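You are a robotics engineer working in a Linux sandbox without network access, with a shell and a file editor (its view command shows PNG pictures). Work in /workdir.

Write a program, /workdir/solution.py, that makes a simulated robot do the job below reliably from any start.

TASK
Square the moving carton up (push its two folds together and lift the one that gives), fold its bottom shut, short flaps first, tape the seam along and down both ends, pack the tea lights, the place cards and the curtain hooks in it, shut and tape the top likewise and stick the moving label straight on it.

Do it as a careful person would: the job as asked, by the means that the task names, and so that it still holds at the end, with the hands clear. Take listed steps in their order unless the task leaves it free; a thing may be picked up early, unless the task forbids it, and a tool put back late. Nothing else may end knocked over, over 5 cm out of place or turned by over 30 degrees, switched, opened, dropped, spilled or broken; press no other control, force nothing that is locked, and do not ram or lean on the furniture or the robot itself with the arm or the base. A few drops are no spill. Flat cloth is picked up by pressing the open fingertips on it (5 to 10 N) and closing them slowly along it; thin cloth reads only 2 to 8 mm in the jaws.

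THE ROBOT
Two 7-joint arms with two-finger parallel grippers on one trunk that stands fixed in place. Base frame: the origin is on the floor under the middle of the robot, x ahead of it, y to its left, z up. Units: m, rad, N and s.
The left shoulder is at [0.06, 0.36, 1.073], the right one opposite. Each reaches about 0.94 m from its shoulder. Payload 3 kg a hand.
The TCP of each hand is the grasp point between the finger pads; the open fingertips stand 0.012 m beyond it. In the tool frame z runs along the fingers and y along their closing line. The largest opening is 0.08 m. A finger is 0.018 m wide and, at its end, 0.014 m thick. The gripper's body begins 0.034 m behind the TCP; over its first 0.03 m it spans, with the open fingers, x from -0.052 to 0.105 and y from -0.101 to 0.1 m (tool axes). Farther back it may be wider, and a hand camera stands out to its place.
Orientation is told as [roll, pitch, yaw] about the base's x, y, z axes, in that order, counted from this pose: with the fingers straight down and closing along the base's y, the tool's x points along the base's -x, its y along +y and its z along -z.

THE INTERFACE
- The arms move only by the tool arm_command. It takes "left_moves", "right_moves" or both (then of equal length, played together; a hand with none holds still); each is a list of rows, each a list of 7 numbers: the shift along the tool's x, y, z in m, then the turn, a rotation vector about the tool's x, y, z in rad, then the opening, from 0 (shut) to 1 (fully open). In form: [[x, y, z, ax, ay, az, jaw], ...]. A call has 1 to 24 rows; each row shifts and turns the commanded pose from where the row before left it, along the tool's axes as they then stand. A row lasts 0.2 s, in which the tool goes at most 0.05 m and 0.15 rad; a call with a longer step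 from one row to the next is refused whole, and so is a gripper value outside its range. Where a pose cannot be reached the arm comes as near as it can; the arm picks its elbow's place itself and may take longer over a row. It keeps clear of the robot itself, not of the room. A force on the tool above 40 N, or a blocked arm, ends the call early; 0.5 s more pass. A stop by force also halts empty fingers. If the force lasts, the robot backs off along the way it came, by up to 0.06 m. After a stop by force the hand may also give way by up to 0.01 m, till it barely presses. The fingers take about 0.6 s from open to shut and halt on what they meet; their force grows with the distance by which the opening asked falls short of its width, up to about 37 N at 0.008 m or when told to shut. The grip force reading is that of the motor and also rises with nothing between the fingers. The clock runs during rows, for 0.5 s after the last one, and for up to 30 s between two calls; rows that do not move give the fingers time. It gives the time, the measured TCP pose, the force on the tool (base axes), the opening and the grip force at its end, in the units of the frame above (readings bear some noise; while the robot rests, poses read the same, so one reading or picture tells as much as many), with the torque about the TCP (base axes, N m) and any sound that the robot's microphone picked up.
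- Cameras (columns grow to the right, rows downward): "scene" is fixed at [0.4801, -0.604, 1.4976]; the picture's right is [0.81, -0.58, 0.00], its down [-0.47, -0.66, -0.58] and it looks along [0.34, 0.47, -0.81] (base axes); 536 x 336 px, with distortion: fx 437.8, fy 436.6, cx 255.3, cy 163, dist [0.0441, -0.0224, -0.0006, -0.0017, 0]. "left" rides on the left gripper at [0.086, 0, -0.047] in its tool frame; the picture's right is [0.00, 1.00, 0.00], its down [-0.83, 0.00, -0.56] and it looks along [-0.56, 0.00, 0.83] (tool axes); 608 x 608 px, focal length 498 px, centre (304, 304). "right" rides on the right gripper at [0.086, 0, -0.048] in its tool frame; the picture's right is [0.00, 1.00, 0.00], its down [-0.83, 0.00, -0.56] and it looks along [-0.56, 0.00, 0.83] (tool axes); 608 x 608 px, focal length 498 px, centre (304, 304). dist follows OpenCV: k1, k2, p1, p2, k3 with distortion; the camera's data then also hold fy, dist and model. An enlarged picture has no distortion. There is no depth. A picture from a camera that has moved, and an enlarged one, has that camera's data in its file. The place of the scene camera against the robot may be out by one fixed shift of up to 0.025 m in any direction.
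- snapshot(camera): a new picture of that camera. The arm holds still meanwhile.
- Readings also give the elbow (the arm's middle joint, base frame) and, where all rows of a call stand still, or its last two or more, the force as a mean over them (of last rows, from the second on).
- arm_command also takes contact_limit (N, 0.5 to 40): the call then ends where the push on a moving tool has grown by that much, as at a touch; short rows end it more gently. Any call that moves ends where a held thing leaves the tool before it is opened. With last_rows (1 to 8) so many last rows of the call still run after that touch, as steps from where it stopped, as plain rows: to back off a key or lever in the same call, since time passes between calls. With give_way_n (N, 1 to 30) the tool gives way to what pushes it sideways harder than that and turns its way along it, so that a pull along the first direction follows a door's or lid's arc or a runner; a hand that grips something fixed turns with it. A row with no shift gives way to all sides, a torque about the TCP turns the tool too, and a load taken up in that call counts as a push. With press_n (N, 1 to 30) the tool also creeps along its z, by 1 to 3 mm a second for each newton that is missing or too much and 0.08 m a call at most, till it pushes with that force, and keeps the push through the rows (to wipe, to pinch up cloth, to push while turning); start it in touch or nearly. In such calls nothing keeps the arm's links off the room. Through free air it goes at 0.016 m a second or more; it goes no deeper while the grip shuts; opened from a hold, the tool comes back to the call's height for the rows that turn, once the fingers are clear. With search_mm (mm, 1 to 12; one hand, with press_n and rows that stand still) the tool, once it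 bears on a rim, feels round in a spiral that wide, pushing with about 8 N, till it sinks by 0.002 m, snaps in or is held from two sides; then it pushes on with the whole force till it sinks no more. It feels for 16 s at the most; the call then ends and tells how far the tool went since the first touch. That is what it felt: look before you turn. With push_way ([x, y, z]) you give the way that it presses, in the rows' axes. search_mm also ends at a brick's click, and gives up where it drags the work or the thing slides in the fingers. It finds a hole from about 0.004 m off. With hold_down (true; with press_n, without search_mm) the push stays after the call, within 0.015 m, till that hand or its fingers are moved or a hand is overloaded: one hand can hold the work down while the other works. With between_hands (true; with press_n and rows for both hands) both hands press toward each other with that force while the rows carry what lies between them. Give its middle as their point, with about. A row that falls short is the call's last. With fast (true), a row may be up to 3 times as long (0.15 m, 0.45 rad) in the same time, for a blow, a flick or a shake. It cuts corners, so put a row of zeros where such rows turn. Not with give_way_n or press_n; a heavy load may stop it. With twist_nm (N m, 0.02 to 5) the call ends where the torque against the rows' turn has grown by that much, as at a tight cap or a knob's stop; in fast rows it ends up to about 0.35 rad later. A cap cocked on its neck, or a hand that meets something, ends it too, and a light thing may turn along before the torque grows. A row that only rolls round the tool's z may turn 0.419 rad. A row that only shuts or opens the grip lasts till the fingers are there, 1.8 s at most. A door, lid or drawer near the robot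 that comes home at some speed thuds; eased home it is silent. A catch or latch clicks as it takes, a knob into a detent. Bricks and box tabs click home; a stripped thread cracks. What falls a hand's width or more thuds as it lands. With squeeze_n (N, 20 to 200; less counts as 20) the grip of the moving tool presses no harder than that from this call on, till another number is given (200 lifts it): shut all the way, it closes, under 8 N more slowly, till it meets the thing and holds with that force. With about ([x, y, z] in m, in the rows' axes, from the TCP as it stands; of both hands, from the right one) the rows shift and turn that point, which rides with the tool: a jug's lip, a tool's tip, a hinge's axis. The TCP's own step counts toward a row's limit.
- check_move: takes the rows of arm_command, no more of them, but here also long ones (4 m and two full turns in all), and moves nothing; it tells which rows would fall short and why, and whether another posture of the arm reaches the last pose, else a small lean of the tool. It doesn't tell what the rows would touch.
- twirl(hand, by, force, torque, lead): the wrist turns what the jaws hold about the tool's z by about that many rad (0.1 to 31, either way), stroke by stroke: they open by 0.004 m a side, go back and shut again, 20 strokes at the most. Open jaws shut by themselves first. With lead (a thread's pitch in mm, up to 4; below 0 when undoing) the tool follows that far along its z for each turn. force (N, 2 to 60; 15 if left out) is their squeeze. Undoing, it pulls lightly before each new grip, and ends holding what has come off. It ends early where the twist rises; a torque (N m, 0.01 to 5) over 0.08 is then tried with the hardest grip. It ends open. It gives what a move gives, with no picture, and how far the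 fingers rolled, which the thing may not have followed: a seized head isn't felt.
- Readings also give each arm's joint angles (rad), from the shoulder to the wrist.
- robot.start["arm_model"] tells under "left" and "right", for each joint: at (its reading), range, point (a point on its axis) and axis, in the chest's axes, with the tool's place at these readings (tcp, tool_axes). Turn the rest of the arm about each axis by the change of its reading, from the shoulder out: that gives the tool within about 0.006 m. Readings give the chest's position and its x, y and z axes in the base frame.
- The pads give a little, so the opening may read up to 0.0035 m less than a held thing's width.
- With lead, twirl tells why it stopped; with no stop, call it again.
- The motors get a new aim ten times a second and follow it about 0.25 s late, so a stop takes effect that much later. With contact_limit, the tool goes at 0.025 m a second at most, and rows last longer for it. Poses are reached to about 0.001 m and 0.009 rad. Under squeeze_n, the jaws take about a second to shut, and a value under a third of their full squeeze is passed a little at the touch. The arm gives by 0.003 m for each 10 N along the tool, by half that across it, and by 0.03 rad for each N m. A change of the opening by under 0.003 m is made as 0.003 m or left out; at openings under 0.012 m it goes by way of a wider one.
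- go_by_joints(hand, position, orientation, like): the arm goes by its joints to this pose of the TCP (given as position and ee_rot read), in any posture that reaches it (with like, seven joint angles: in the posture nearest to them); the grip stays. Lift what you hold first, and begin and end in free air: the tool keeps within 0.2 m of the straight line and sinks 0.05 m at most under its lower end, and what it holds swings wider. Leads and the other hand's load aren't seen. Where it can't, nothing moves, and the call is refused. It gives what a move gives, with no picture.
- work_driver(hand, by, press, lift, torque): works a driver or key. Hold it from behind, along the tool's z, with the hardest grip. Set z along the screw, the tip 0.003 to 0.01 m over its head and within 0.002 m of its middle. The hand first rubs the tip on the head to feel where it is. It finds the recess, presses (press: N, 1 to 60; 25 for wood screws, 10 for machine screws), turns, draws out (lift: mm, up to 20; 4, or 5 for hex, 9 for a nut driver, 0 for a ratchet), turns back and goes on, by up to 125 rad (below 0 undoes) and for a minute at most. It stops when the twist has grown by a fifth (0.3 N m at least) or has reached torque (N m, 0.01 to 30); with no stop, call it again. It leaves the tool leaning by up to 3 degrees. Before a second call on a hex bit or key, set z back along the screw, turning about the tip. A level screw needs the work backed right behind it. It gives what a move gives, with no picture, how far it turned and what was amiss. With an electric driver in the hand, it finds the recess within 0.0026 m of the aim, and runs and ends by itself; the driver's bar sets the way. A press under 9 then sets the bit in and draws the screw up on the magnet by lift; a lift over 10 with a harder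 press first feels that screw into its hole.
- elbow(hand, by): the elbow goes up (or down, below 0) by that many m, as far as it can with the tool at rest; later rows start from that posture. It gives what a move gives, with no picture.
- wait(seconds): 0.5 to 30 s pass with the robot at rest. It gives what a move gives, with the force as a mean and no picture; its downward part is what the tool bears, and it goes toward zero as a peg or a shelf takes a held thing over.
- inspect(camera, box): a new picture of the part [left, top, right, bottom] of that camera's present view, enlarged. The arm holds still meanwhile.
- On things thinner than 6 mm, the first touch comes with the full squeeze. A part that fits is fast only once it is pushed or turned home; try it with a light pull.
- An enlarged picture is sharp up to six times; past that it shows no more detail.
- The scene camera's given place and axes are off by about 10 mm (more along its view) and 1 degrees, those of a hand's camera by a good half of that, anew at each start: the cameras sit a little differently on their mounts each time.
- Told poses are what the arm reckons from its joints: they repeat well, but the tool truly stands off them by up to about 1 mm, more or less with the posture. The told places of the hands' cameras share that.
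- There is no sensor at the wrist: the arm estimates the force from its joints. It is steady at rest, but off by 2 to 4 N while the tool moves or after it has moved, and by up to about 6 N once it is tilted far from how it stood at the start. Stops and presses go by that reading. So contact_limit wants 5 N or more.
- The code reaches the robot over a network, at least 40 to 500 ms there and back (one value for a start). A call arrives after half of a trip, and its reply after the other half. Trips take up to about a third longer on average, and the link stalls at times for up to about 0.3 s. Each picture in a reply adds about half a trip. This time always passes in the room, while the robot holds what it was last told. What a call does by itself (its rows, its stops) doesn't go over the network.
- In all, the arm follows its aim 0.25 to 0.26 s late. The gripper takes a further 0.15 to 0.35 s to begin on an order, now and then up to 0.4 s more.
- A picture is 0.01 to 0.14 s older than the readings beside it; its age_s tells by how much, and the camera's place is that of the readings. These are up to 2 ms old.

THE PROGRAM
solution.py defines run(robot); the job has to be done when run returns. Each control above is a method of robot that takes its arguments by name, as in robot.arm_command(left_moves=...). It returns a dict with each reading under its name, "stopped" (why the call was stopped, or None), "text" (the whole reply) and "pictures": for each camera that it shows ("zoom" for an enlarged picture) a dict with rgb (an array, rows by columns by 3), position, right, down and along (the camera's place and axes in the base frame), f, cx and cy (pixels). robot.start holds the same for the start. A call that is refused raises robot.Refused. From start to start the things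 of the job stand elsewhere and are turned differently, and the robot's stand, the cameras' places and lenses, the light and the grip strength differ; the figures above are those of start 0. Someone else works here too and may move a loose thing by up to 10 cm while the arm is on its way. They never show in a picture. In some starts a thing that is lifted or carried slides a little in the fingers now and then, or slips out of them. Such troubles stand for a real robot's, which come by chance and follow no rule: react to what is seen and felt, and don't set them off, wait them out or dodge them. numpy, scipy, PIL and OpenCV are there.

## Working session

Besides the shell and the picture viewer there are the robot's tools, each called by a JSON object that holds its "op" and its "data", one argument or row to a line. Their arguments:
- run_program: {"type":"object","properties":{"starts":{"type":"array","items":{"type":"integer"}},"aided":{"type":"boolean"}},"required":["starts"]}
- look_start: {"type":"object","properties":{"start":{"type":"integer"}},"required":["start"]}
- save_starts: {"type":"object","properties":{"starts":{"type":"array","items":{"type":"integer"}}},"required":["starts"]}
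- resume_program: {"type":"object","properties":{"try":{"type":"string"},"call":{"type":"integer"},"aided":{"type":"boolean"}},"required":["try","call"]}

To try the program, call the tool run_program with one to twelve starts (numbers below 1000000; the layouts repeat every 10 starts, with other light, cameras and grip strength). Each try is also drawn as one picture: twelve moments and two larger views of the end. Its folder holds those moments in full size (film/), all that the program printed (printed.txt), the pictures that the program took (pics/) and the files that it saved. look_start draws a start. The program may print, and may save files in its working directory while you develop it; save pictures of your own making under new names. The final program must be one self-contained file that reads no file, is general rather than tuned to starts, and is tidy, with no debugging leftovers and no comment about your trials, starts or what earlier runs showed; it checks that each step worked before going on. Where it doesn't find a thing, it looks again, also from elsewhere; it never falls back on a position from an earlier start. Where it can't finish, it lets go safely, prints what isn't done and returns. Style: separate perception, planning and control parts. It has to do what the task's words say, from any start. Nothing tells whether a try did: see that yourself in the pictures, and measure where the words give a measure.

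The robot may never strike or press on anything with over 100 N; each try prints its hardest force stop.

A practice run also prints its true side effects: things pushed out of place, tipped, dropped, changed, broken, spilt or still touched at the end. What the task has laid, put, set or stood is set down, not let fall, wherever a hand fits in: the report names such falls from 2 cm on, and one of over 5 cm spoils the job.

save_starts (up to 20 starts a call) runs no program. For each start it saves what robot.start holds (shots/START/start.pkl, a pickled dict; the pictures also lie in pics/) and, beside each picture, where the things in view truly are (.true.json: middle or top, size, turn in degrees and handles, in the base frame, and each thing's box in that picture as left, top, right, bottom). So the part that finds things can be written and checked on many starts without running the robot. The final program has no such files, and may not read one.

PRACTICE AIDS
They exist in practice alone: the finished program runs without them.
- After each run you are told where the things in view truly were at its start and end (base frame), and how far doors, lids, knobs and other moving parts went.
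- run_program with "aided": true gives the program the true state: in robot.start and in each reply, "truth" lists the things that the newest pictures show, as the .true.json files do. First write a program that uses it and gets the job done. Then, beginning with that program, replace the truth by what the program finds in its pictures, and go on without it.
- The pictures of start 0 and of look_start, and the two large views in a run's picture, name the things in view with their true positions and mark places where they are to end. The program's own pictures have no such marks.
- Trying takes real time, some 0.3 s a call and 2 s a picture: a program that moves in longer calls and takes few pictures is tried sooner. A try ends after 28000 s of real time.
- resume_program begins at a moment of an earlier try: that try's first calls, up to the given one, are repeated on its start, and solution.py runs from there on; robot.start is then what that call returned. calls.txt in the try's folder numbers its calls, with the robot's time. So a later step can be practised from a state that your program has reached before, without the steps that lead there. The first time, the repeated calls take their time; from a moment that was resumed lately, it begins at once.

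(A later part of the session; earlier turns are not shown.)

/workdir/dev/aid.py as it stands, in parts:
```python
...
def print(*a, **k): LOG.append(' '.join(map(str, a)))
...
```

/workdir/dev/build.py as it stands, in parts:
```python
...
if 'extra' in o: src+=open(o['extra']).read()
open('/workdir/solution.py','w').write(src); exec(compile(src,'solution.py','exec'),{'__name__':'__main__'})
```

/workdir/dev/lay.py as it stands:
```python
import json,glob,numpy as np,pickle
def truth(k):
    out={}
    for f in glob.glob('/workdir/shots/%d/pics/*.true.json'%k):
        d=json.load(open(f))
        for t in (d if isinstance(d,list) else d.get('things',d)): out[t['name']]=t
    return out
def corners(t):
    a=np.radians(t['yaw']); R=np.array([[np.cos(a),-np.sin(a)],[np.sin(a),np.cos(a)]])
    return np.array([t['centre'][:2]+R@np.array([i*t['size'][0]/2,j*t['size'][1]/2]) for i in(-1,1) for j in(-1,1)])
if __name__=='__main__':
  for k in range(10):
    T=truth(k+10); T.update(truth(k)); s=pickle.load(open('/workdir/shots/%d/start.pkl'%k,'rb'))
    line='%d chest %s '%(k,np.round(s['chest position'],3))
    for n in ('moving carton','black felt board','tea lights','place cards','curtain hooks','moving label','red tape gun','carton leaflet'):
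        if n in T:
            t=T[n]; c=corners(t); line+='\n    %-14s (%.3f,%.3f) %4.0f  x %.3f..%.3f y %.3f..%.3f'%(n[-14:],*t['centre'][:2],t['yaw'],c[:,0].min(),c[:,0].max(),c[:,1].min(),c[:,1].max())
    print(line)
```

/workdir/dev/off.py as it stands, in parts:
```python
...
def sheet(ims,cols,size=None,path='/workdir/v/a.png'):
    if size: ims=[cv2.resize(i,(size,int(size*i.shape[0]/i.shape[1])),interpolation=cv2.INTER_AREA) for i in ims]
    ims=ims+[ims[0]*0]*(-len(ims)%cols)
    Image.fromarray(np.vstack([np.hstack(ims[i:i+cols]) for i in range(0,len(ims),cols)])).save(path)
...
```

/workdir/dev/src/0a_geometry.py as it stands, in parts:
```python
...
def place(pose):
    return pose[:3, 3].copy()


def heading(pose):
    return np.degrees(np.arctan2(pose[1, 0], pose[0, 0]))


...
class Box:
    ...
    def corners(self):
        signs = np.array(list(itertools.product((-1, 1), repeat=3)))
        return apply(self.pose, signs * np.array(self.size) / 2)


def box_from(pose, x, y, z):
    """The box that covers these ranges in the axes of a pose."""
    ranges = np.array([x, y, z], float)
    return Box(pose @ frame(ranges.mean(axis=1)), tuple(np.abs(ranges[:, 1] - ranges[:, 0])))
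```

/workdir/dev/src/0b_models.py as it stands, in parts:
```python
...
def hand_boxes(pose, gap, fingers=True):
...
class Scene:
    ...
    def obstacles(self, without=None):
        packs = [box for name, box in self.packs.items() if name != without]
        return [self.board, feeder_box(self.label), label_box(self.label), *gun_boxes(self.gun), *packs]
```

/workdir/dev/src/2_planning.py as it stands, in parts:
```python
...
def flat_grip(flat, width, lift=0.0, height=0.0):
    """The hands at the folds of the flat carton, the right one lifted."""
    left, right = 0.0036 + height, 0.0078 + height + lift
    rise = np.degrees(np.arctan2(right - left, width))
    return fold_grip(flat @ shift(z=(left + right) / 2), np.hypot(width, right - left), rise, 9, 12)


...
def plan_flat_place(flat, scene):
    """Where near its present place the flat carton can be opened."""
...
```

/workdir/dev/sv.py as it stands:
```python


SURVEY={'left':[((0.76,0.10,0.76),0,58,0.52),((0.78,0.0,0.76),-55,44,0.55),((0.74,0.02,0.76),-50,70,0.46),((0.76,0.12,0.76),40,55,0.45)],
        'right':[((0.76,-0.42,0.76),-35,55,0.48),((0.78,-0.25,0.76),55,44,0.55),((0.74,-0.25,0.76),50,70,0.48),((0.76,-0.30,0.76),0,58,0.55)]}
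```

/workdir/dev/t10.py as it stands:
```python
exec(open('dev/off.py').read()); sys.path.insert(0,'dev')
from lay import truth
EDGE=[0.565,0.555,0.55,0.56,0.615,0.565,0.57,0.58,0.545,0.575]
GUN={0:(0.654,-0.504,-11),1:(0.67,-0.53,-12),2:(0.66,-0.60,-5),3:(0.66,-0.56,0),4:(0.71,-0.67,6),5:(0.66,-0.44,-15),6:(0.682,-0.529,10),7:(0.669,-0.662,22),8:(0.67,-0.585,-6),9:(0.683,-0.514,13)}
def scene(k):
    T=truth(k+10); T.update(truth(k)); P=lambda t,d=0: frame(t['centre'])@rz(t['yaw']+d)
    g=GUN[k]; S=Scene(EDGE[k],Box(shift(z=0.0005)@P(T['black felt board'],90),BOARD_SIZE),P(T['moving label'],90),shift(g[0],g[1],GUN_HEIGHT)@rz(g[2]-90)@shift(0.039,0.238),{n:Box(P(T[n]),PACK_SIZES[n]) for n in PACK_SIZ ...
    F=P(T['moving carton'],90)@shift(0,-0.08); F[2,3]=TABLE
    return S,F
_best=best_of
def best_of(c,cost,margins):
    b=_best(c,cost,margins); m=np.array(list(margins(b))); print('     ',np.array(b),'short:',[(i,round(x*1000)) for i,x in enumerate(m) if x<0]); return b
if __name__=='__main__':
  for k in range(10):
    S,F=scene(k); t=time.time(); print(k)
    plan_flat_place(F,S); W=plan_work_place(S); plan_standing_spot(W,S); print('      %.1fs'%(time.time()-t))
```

```bash
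cd /workdir && for s in 35; do cat runs/071_start$s/log.txt | cut -c1-220; done; echo; sed -n '24,200p' runs/071_start33/log.txt | cut -c1-200; python3 dev/t10.py
```

```text
== 0 look round (call 0, 0 s)
  flat (0.736 -0.159 0.740|11) 
== 1 square the carton up (call 16, 19 s)
  flat (0.736 -0.159 0.740|11) guess (0.736 -0.159 0.740|11)
   #21 drag_flat:926  r F[-1 -1  8] e[0 0 0] 
   #22 drag_flat:928  r F[ 5  2 10] e[0 0 0] 
  flat (0.701 -0.168 0.740|-10) guess (0.696 -0.169 0.740|-14)
   #28 drag_flat:926  r F[-2  0  9] e[0 0 0] 
   #29 drag_flat:928  r F[4 4 8] e[0 0 0] 
  flat (0.651 -0.236 0.740|-5) guess (0.651 -0.248 0.740|-20)
   #35 drag_flat:926  r F[-1  2  8] e[0 0 0] 
   #36 drag_flat:928  r F[1 4 9] e[0 0 0] 
  flat (0.647 -0.240 0.740|-6) guess (0.651 -0.246 0.740|-20)
   #43 square_up:942  | p19 c[ 0.655 -0.16   0.742] y-96 t0 w[2, 2] tea [0.681, 0.113] 
FAILED Trouble('the arm stopped: stopped in row 11 (right hand): the force on the tool passed its limit at 49 N (the readings are from after the stop); the commanded pose is now the measured one') [('square_up', 942), ('

   #65 square_up:957  | p29 c[ 0.596 -0.189  0.871] y-130 t90 w[100, 100] tea [0.664, 0.082] 
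  carton (0.658 -0.245 0.871|51) off [-19   0] corner 100 [0, 0, 0, 0] tilt 90
== 2 turn the carton to the working place (call 70, 110 s)
  carton (0.676 -0.150 0.871|-5) off [6 0] corner 95 [0, 0, 0, 0] tilt 90
== 3 fold the bottom shut (call 79, 127 s)
  carton (0.679 -0.164 0.871|-4) off [  4 -13] corner 88 [0, 58, 0, -1] tilt 90
  carton (0.673 -0.170 0.871|-4) off [-6 -7] corner 90 [57, 58, 0, -1] tilt 90
  carton (0.660 -0.178 0.871|-2) off [-12  -9] corner 92 [92, 92, 0, -3] tilt 90
   #98 tuck_short_flaps:999  l F[-2  2  7] e[1 2 3] 
  carton (0.653 -0.196 0.871|-4) off [ -7 -18] corner 92 [88, 83, 37, -1] tilt 90
  carton (0.672 -0.151 0.871|-5) off [ 2 -1] corner 92 [88, 83, 37, -1] tilt 90
   #115 fold_long_flaps:1013  l F[1 1 6] e[0 0 4] 
   #116 fold_long_flaps:1015  l F[-1  1  7] e[0 0 3] 
   #118 fold_long_flaps:1016  r F[ 1 -1  8] e[0 0 2] 
  carton (0.672 -0.157 0.871|-5) off [ 0 -6] corner 92 [88, 88, 52, 50] tilt 90
== 4 tape the bottom (call 126, 322 s)
  gun (0.869 -0.629 0.769|-96) guess (0.869 -0.629 0.769|-96)
  gun in hand off [-0.  2. 15.] [ -2.  -3. -14.] 0
  carton (0.672 -0.157 0.871|-5) off [0 0] corner 92 [88, 88, 52, 50] tilt 90
   #138 tape:1073  l F[ 3  1 14] e[0 0 7] 
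   #139 tape:1075  l F[ 3  1 14] e[0 0 7] 
   #140 tape:1076  l F[ 1  2 14] e[-1  0  7] 
   #142 tape:1077  l F[ 1  1 14] e[ 0 -1  7] 
  carton (0.669 -0.155 0.871|-6) off [-3  2] corner 92 [89, 89, 82, 53] tilt 90
   #147 tape:1082  l F[-4  4 16] e[ 0 -1  8] 
   #148 tape:1084  l F[-4  3 15] e[-1 -2  8] 
   #149 tape:1084  l F[-1  3 14] e[-1 -1  8] 
   #151 tape:1084  l F[ 0  2 14] e[-1 -2  8] 
   #152 tape:1084  l F[ 0  2 14] e[-1 -2  8] 
   #153 tape:1084  l F[-1  3 15] e[-1 -1  8] 
   #154 tape:1084  l F[ 0  2 15] e[ 0 -2  8] 
   #155 tape:1084  l F[ 2  1 15] e[ 0 -1  8] 
   #156 tape:1084  l F[ 2  2 15] e[ 0 -1  8] 
   #157 tape:1085  l F[ 1  2 16] e[ 0 -1  8] 
   #163 put_gun_back:1052  r F[0 1 5] e[ 1 -1  3] 
   #164 put_gun_back:1053  r F[1 1 0] e[ 1 -1  3] 
  carton (0.669 -0.158 0.871|-5) off [ 1 -3] corner 90 [87, 87, 52, 44] tilt 90
== 5 turn the carton over (call 169, 428 s)
   #171 turn_over:1100  l F[-1 12  4] e[2 6 0] r F[ -2 -12   4] e[ 0 -6  0] 
   #172 turn_over:1101  l F[ 0 11  2] e[ 2  6 -1] r F[ -1 -11   1] e[ 0 -6 -1] 
   #174 turn_over:1102  l F[ 0 12  5] e[1 7 1] r F[ -1 -12   9] e[ 1 -6  2] 
   #177 turn_over:1106  l F[-1 14  2] e[ 2  7 -1] r F[ -1 -13   4] e[ 1 -5  0] 
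   #178 turn_over:1107  l F[ 0 11  8] e[2 6 3] r F[ -2 -13   9] e[ 0 -5  2] 
   #179 turn_over:1108  l F[ 0 11  8] e[3 6 3] r F[-1 -9  9] e[ 1 -6  2] 
  carton (0.846 -0.085 0.871|84) off [169  80] corner 90 [87, None, None, None] tilt 90
== 6 spread the long flaps (call 186, 468 s)
  tea lights (0.664 0.082 0.770|-8) guess (0.664 0.078 0.770|-12)
   #198 splay:1119  r F[0 3 0] e[-147 -122  155] 
FAILED Trouble('the left hand fell short by 0.205 m and 20 degrees') [('splay', 1119), ('together', 815), ('move', 1310)] [ 0.6  0.3 -0.1  1.5 -0.   1.   0.1] [ 2.9 -1.  -1.9  0.7 -0.7  1.9 -1.6]
0
      [ -0.04  -0.01 -10.  ] short: []
      [ 0.65 -0.19 -2.5 ] short: []
      [ 0.   -0.01 15.  ] short: [(7, -2), (9, -1)]
      2.0s
1
      [ 0.   -0.01  0.  ] short: []
      [ 0.64 -0.2   0.  ] short: []
      [ 0.  0. 15.] short: []
      0.5s
2
      [-0.12 -0.01 15.  ] short: []
      [ 0.64 -0.23 -7.5 ] short: [(3, -5), (19, -4)]
      [-0.02 -0.04 15.  ] short: [(0, 0)]
      4.9s
3
      [  0.01   0.02 -10.  ] short: [(5, 0)]
      [ 0.65 -0.19 -2.5 ] short: []
      [-0.02 -0.03  0.  ] short: [(0, 0)]
      0.7s
4
      [-0.12 -0.01 20.  ] short: [(4, -4)]
      [ 0.67 -0.27  2.5 ] short: [(0, -30), (1, -4), (2, -2), (3, -34), (4, -6), (5, -1), (11, -12), (13, -11), (14, -10), (19, -22)]
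      [ 0.   -0.05 10.  ] short: [(0, -15), (7, -2)]
      4.6s
5
      [-0.12 -0.01 25.  ] short: []
      [ 0.65 -0.19 -2.5 ] short: []
      [ 0.    0.05 15.  ] short: []
      6.1s
6
      [-0.11  0.   -5.  ] short: [(3, 0), (4, 0), (5, 0)]
      [ 0.66 -0.17 -5.  ] short: []
      [-0.02 -0.01 15.  ] short: []
      5.1s
7
      [-0.09  0.   20.  ] short: []
      [ 0.66 -0.23 -5.  ] short: [(0, -5), (3, -8), (4, -1), (10, -1), (19, -3)]
      [ 0.   -0.11 -5.  ] short: []
      4.5s
8
      [-0.02  0.01  0.  ] short: []
      [ 0.63 -0.22  0.  ] short: []
      [ 0.   -0.06  0.  ] short: []
      0.5s
9
      [ -0.07  -0.02 -15.  ] short: []
      [ 0.66 -0.18 -2.5 ] short: [(11, -1), (13, 0)]
      [-0.02  0.01 15.  ] short: [(0, -5), (5, -10), (6, 0), (7, -2), (9, -4)]
      5.3s
```

```bash
cd /workdir && grep -H "gun in hand" runs/0[67]*/log.txt runs/0[67]*/printed.txt 2>/dev/null | cut -c1-150; grep -h "grasp_force\|grip" runs/071_start33/calls.txt | head -3; python3 - <<'EOF'
import pickle
for s in (32,33,34,37,38):
    r=pickle.load(open('/workdir/runs/071_start%d/rec.pkl'%s,'rb'))
    for i,e in enumerate(r['log']):
        rp=e['reply']
        if 'tape the' in e['tag'] and 0.015<rp.get('right_finger_gap',0)<0.03: print(s,i,e['camera'],rp['right_finger_gap'],rp['right_grasp_force'])
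EOF
tail -25 runs/071_start34/log.txt | cut -c1-200
```

```text
runs/071_start32/log.txt:  gun in hand off [ 1. -2. -2.] [-2. -4. -2.] 0
runs/071_start33/log.txt:  gun in hand off [-0.  2. 15.] [ -2.  -3. -14.] 0
runs/071_start37/log.txt:  gun in hand off [-0. -0. -0.] [-2. -1. -0.] 0
runs/071_start38/log.txt:  gun in hand off [-0.  2.  0.] [-2. -0.  1.] 0
runs/071_start38/log.txt:  gun in hand off [-0.  0.  1.] [-2. -1.  1.] 0
runs/060_start20/printed.txt:  gun in hand off [-0.  1. -1.] [-2. -0. -0.] 0
runs/064_start20/printed.txt:  gun in hand off [-1.  3.  0.] [-2.  1.  1.] 0
runs/065_start20/printed.txt:  gun in hand off [0. 2. 0.] [-1.  1.  1.] 0
runs/066_start20/printed.txt:  gun in hand off [0. 1. 0.] [-2.  0.  1.] 0
runs/068_start21/printed.txt:  gun in hand off [0. 1. 1.] [-3. -1.  1.] 0
runs/068_start21/printed.txt:  gun in hand off [0. 1. 0.] [-3.  0.  0.] 0
runs/068_start22/printed.txt:  gun in hand off [ 0.  0. -0.] [-2. -1. -0.] 0
32 45 left 0.0219 33.2
32 46 left 0.0219 33.1
33 45 left 0.0218 23.9
33 46 left 0.0218 24.2
37 45 left 0.022 37.2
37 46 left 0.022 37.0
38 43 left 0.0218 42.7
38 44 left 0.0218 42.7
38 72 left 0.0218 43.0
38 73 left 0.0218 43.3
   #44 square_up:945  | p20 c[ 0.649 -0.297  0.742] y-76 t0 w[2] tea [0.705, -0.086] 
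   #46 square_up:946  l F[-12  36   8] e[ 2 13  0] r F[  7 -36   2] e[  1 -19   6] | p21 c[ 0.651 -0.3    0.742] y-76 t0 w[4] tea [0.705, -0.086] 
   #49 square_up:947  l F[-1  7  2] e[0 2 0] r F[ 0 -4  2] e[ 0 -3  2] | p22 c[ 0.651 -0.312  0.742] y-76 t0 w[35] tea [0.705, -0.086] 
   #52 square_up:950  | p23 c[ 0.657 -0.27   0.904] y-81 t34 w[85, 85] tea [0.705, -0.086] 
   #54 square_up:951  r F[ 2 -2  0] e[ 0 -4  2] | p24 c[ 0.664 -0.317  0.901] y-81 t47 w[135, 135] tea [0.705, -0.086] 
   #56 square_up:953  l F[-3 13  2] e[1 5 0] r F[  4 -10   0] e[ 1 -8  2] | p25 c[ 0.665 -0.318  0.901] y-81 t47 w[135, 135] tea [0.705, -0.086] 
   #58 square_up:954  l F[ 0 13  1] e[ 4  5 -1] r F[  3 -10   0] e[ 1 -8  1] | p26 c[ 0.589 -0.327  0.987] y-130 t90 w[135, 135] tea [0.705, -0.086] 
   #60 square_up:955  l F[ 0 14  2] e[3 5 0] r F[  2 -12  -1] e[ 1 -8  2] | p27 c[ 0.588 -0.327  0.877] y-130 t90 w[135, 135] tea [0.705, -0.086] 
   #62 square_up:956  | p28 c[ 0.592 -0.299  0.871] y-119 t90 w[99, 99] tea [0.705, -0.086] 
   #64 square_up:957  | p29 c[ 0.592 -0.299  0.871] y-119 t90 w[99] tea [0.705, -0.086] 
  carton (0.669 -0.327 0.871|61) off [-6 -2] corner 99 [0, 0, 0, 0] tilt 90
== 2 turn the carton to the working place (call 69, 125 s)
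  carton (0.675 -0.270 0.871|3) off [5 0] corner 97 [0, 0, 0, 0] tilt 90
== 3 fold the bottom shut (call 78, 144 s)
   #80 crease:985  r F[-1  2  7] e[0 0 1] 
  carton (0.682 -0.283 0.871|3) off [  7 -14] corner 88 [0, 58, 0, -1] tilt 90
   #87 crease:985  r F[0 1 7] e[1 0 2] 
  carton (0.678 -0.289 0.871|4) off [-4 -5] corner 91 [58, 58, 0, -1] tilt 90
   #94 tuck_short_flaps:995  r F[-3  1  7] e[0 0 2] 
  carton (0.667 -0.300 0.871|7) off [-12 -10] corner 92 [92, 93, 0, -3] tilt 90
   #96 tuck_short_flaps:998  r F[-2  1  6] e[ 0 -1  2] 
   #97 tuck_short_flaps:999  l F[1 2 7] e[1 1 4] 
  carton (0.663 -0.318 0.871|6) off [ -6 -18] corner 92 [88, 83, 37, -1] tilt 90
  carton (0.672 -0.270 0.871|3) off [2 0] corner 92 [87, 83, 36, -1] tilt 90
FAILED Trouble('the left hand fell short by 0.024 m and 6 degrees') [('fold_flaps', 1031), ('fold_long_flaps', 1013), ('move', 1310)] [ 0.7  1.3 -0.   0.4  0.3  1.2 -0.8] [ 0.9 -0.6 -0.9  2.  -0.3  1.
```

```bash
cd /workdir && cat > dev/scn.py <<'EOF'
exec(open('/workdir/dev/off.py').read())
def unplain(x):
    if isinstance(x, tuple) and len(x) == 2 and isinstance(x[0], str): return globals()[x[0]](**{k: unplain(v) for k, v in x[1].items()})
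    if isinstance(x, dict): return {k: unplain(v) for k, v in x.items()}
    return x
EDGE=[0.565,0.555,0.55,0.56,0.615,0.565,0.57,0.58,0.545,0.575]
def scene(k):
    q=pickle.load(open('/workdir/runs/071_start%d/rec.pkl'%(30+k),'rb'))['queries']
    S=unplain(pickle.loads(q[0]['result'])); F=pickle.loads(q[1]['result']); return S,F
def top(im,box,col,t=1):
    c=box.corners()[:,:2]; u=np.stack([(0.35-c[:,1])*380,(1.0-c[:,0])*380],1); cv2.polylines(im,[cv2.convexHull(u.astype(np.int32))],True,col,t)
def sheetbox(F): return box_from(F,(-0.131,0.131),(-0.1915,0.1915),(0,0.008))
def canvas(S):
    im=np.full((200,440,3),255,np.uint8); r=int((1-S.table_edge)*380); im[r]=(150,150,150)
    for b in S.obstacles(): top(im,b,(0,0,0))
    return im
if __name__=='__main__' and 'scn' in sys.argv[0]:
    ims=[]
    for k in range(10):
        S,F=scene(k); im=canvas(S); top(im,sheetbox(F),(200,120,0)); G=plan_flat_place(F,S); top(im,sheetbox(G),(0,160,0))
        for h,p in flat_grip(G,0.394).items():
            for b in hand_boxes(p,0.048)[:3]: top(im,b,(0,0,255))
        cv2.putText(im,str(k),(5,20),0,0.7,(255,0,0),2); ims.append(im); print(k,round(S.table_edge,3),EDGE[k],place(F)[:2],round(heading(F)),place(S.gun)[:2],round(heading(S.gun)))
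    sheet(ims,3)
EOF
python3 dev/scn.py
```

```text
0 0.571 0.565 [ 0.732 -0.207] -4 [ 0.88  -0.588] -101
1 0.583 0.555 [ 0.732 -0.22 ] -3 [ 0.861 -0.668] -118
2 0.565 0.55 [ 0.755 -0.31 ] 0 [ 0.919 -0.686] -90
3 0.584 0.56 [ 0.724 -0.256] 7 [ 0.869 -0.629] -96
4 0.612 0.615 [ 0.791 -0.355] -4 [ 0.951 -0.68 ] -83
5 0.592 0.565 [ 0.736 -0.159] 11 [ 0.858 -0.548] -114
6 0.579 0.57 [ 0.748 -0.225] 23 [ 0.923 -0.526] -80
7 0.57 0.58 [ 0.722 -0.317] -8 [ 0.903 -0.609] -68
8 0.549 0.545 [ 0.703 -0.299] -5 [ 0.904 -0.649] -96
9 0.568 0.575 [ 0.726 -0.211] 1 [ 0.924 -0.498] -77
```

View /workdir/v/a.png

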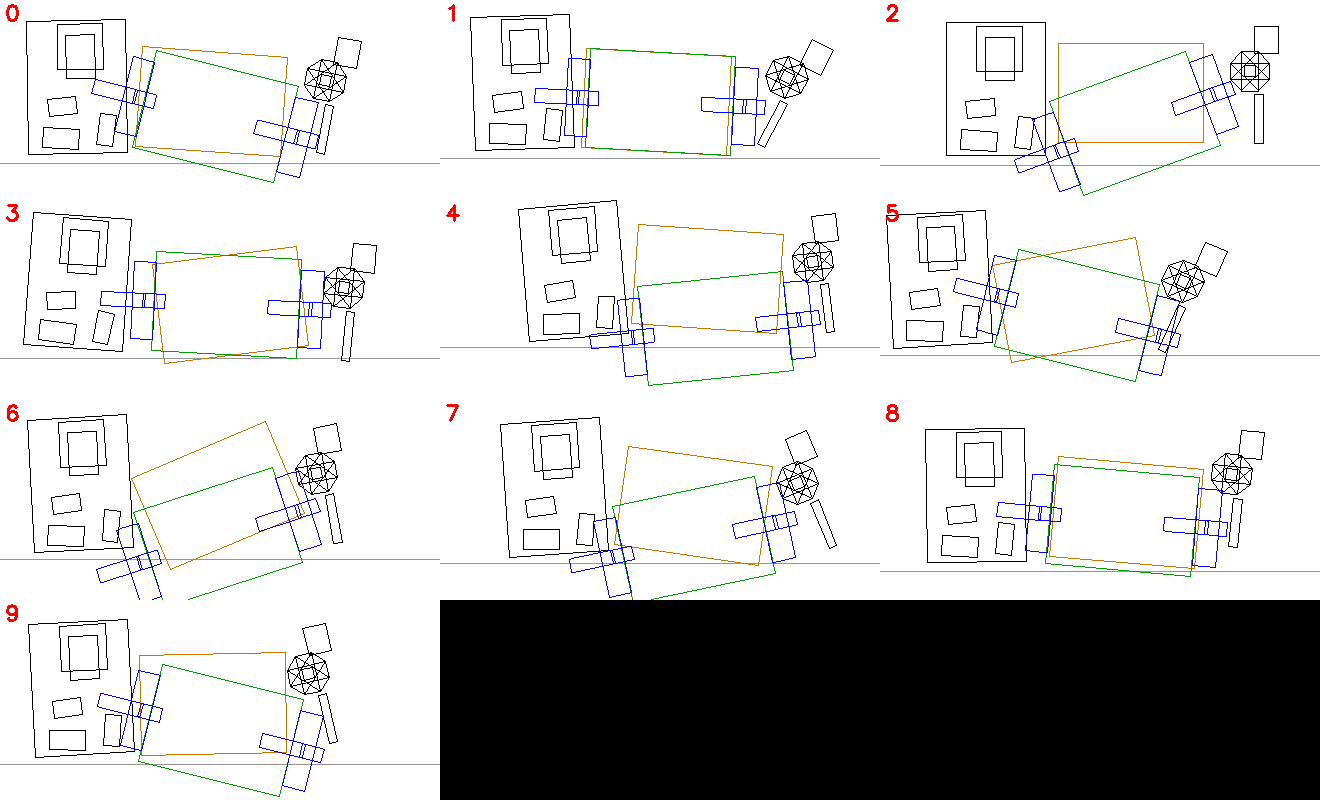

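```bash
cd /workdir; wc -l dev/src/*; cat dev/src/0a_geometry.py dev/src/0b_models.py
```

```text
  131 dev/src/0a_geometry.py
  115 dev/src/0b_models.py
   82 dev/src/1a_views.py
  384 dev/src/2_planning.py
  140 dev/src/3_control.py
  364 dev/src/4_job.py
 1216 total
"""Erect a moving carton, tape its bottom, pack it, tape its top and label it.

Parts: geometry, perception (what is where), planning (hand poses for each
step), control (arm motion) and the job, which looks, acts and checks in turn.
Lengths are in m and angles in degrees; poses are 4 x 4 matrices in the base frame.
"""
import itertools
from dataclasses import dataclass, replace

import cv2
import numpy as np
from numpy.linalg import inv, norm
from scipy.optimize import least_squares
from scipy.spatial.transform import Rotation

# ---------------------------------------------------------------------------
# Geometry
# ---------------------------------------------------------------------------

X, Y, Z = np.eye(3)
HANDS = ('left', 'right')
SIDE = {'left': 1, 'right': -1}


def sin(degrees):
    return np.sin(np.radians(degrees))


def cos(degrees):
    return np.cos(np.radians(degrees))


def wrap(degrees, period=360):
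    return (degrees + period / 2) % period - period / 2


def unit(vector):
    vector = np.asarray(vector, float)
    return vector / norm(vector, axis=-1, keepdims=True)


def frame(origin=(0, 0, 0), axes=np.eye(3)):
    pose = np.eye(4)
    pose[:3, :3], pose[:3, 3] = axes, origin
    return pose


def shift(x=0.0, y=0.0, z=0.0):
    return frame((x, y, z))


def rx(degrees):
    c, s = cos(degrees), sin(degrees)
    return frame(axes=[[1, 0, 0], [0, c, -s], [0, s, c]])


def ry(degrees):
    c, s = cos(degrees), sin(degrees)
    return frame(axes=[[c, 0, s], [0, 1, 0], [-s, 0, c]])


def rz(degrees):
    c, s = cos(degrees), sin(degrees)
    return frame(axes=[[c, -s, 0], [s, c, 0], [0, 0, 1]])


def nudge(change):
    """The pose for a shift (m) followed by a rotation vector (degrees)."""
    return frame(change[:3], cv2.Rodrigues(np.radians(change[3:6]))[0])


def apply(pose, points):
    return np.asarray(points, float) @ pose[:3, :3].T + pose[:3, 3]


def place(pose):
    return pose[:3, 3].copy()


def heading(pose):
    return np.degrees(np.arctan2(pose[1, 0], pose[0, 0]))


def turn_between(first, second):
    """The rotation vector (rad, in the first pose's axes) that leads to the second."""
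    return Rotation.from_matrix(first[:3, :3].T @ second[:3, :3]).as_rotvec()


def apart(first, second):
    """The distance and the angle between two poses."""
    return norm(place(first) - place(second)), np.degrees(norm(turn_between(first, second)))


def between(first, second, share):
    turn = Rotation.from_rotvec(share * turn_between(first, second)).as_matrix()
    return frame(place(first) + share * (place(second) - place(first)), first[:3, :3] @ turn)


def pointing(along, camera_side):
    """Tool axes with the fingers along one direction and the camera toward the other."""
    z = unit(along)
    x = unit(camera_side - z * np.dot(camera_side, z))
    return frame(axes=np.column_stack([x, np.cross(z, x), z]))


def span(first, last, step):
    """Evenly spaced values from first to last, at most step apart."""
    return np.linspace(first, last, int(np.ceil(abs(last - first) / step - 1e-9)) + 1)


@dataclass
class Box:
    pose: np.ndarray
    size: tuple

    def distance(self, points):
        """How far each point lies outside the box (below 0 inside)."""
        beyond = np.abs(apply(inv(self.pose), points)) - np.array(self.size) / 2
        return norm(np.maximum(beyond, 0), axis=-1) + np.minimum(beyond.max(axis=-1), 0)

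    def corners(self):
        signs = np.array(list(itertools.product((-1, 1), repeat=3)))
        return apply(self.pose, signs * np.array(self.size) / 2)


def box_from(pose, x, y, z):
    """The box that covers these ranges in the axes of a pose."""
    ranges = np.array([x, y, z], float)
    return Box(pose @ frame(ranges.mean(axis=1)), tuple(np.abs(ranges[:, 1] - ranges[:, 0])))


# ---------------------------------------------------------------------------
# What the things and the hands measure
# ---------------------------------------------------------------------------

TABLE = 0.74
BOARD_SIZE = (0.35, 0.26, 0.009)
BOARD_TOP = TABLE + BOARD_SIZE[2]
PACK_SIZES = {'tea lights': (0.082, 0.042, 0.042), 'place cards': (0.095, 0.052, 0.030),
              'curtain hooks': (0.075, 0.045, 0.034)}
LABEL_SIZE = (0.114, 0.076)
LABEL_HEIGHT = 0.824

# The carton: between the middles of its walls, and from the middle of a wall to its hinges.
LENGTH, WIDTH, FLAP, PLY = 0.223, 0.164, 0.080, 0.0035
LONG_HINGE, SHORT_HINGE, FACE = 0.051, 0.047, 0.049
STANDING, CLOSED = LONG_HINGE + FLAP, LONG_HINGE + PLY / 2
FLAT_WIDTH = 0.383
FLAPS = NEAR, FAR, LEFT, RIGHT = range(4)

# The tape gun, from the middle of its roller; it lies on its side, the handle toward -y.
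ROLLER_RADIUS, ROLL_RADIUS, ROLL_CENTRE = 0.012, 0.0545, (-0.0625, -0.1065)
HANDLE = (-0.050, -0.028), (-0.297, -0.168), (-0.017, 0.017)
GUN_HEIGHT = TABLE + 0.029

OPENING, TIP, FINGER = 0.08, 0.012, 0.009
SHOULDER = {hand: np.array([0.06, 0.36 * SIDE[hand], 1.073]) for hand in HANDS}
CAMERA = shift(0.086, 0, -0.047) @ ry(-34.26) @ rz(90)


def hand_boxes(pose, gap, fingers=True):
    parts = [((-0.024, 0.024), (-0.101, 0.101), (-0.105, -0.034)),
             ((-0.052, 0.0), (-0.018, 0.018), (-0.080, -0.042)),
             ((0.0, 0.112), (-0.018, 0.018), (-0.080, -0.047)),
             ((-0.047, 0.047), (-0.047, 0.047), (-0.300, -0.105))]
    for side in (1, -1) if fingers else ():
        parts.append(((-FINGER, FINGER), (side * gap / 2, side * (gap / 2 + 0.014)), (-0.008, TIP)))
        parts.append(((-0.011, 0.011), (side * gap / 2, side * (gap / 2 + 0.024)), (-0.034, -0.008)))
    return [box_from(pose, *part) for part in parts]


def gun_boxes(pose):
    """Boxes that cover the handle, the roll and the head."""
    hub = pose @ shift(*ROLL_CENTRE)
    roll = [box_from(hub @ rz(turn), (-0.052, 0.052), (-0.0215, 0.0215), (-0.029, 0.024))
            for turn in (0, 45, 90, 135)]
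    return [box_from(pose, *HANDLE), box_from(pose, (-0.05, 0.012), (-0.06, 0.012), (-0.029, 0.026)),
            Box(hub, (0.028, 0.028, 0.058)), *roll]


def feeder_box(label):
    return box_from(label, (-0.034, 0.086), (-0.060, 0.060), (BOARD_TOP - LABEL_HEIGHT, 0))


def label_box(label):
    return Box(label, (*LABEL_SIZE, 0.0004))


@dataclass(frozen=True)
class Carton:
    """The opened carton: x runs along its seam and z toward the flaps called upper."""

    pose: np.ndarray
    corner: float = 90.0
    upper: tuple = (0.0, 0.0, 0.0, 0.0)
    lower: tuple = (0.0, 0.0, 0.0, 0.0)

    @property
    def face(self):
        """The middle of the plane in which the upper flaps are hinged."""
        return self.pose @ shift(z=FACE)

    def folded(self, angles):
        return replace(self, upper=tuple(angles.get(flap, old) for flap, old in enumerate(self.upper)))

    def wall(self, flap):
        """A wall's middle, with x along it and y inward, and its length."""
        if flap in (NEAR, FAR):
            side = 1 if flap == FAR else -1
            return self.pose @ shift(side * LENGTH / 2) @ rz(self.corner + 90 - 90 * side), WIDTH
        side = 1 if flap == LEFT else -1
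        middle = side * WIDTH / 2 * np.array([cos(self.corner), sin(self.corner)])
        return self.pose @ shift(*middle) @ rz(90 + 90 * side), LENGTH

    def flap_box(self, flap, end=1):
        wall, length = self.wall(flap)
        hinge = SHORT_HINGE if flap in (NEAR, FAR) else LONG_HINGE
        angle = (self.upper if end > 0 else self.lower)[flap]
        half = length / 2 - (0.0055 if flap in (NEAR, FAR) else 0.0015)
        return box_from(wall @ shift(z=end * hinge) @ rx(-end * angle),
                        (-half, half), (-PLY / 2, PLY / 2), (0, end * FLAP))

    def boxes(self):
        walls = []
        for flap in FLAPS:
            wall, length = self.wall(flap)
            height = 2 * (SHORT_HINGE if flap in (NEAR, FAR) else LONG_HINGE)
            walls.append(Box(wall, (length + (-PLY if flap in (NEAR, FAR) else PLY), PLY, height)))
        return walls + [self.flap_box(flap, end) for end in (1, -1) for flap in FLAPS]


@dataclass
class Scene:
    """What lies on the table besides the carton."""

    table_edge: float
    board: Box
    label: np.ndarray
    gun: np.ndarray
    packs: dict

    def obstacles(self, without=None):
        packs = [box for name, box in self.packs.items() if name != without]
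        return [self.board, feeder_box(self.label), label_box(self.label), *gun_boxes(self.gun), *packs]
```

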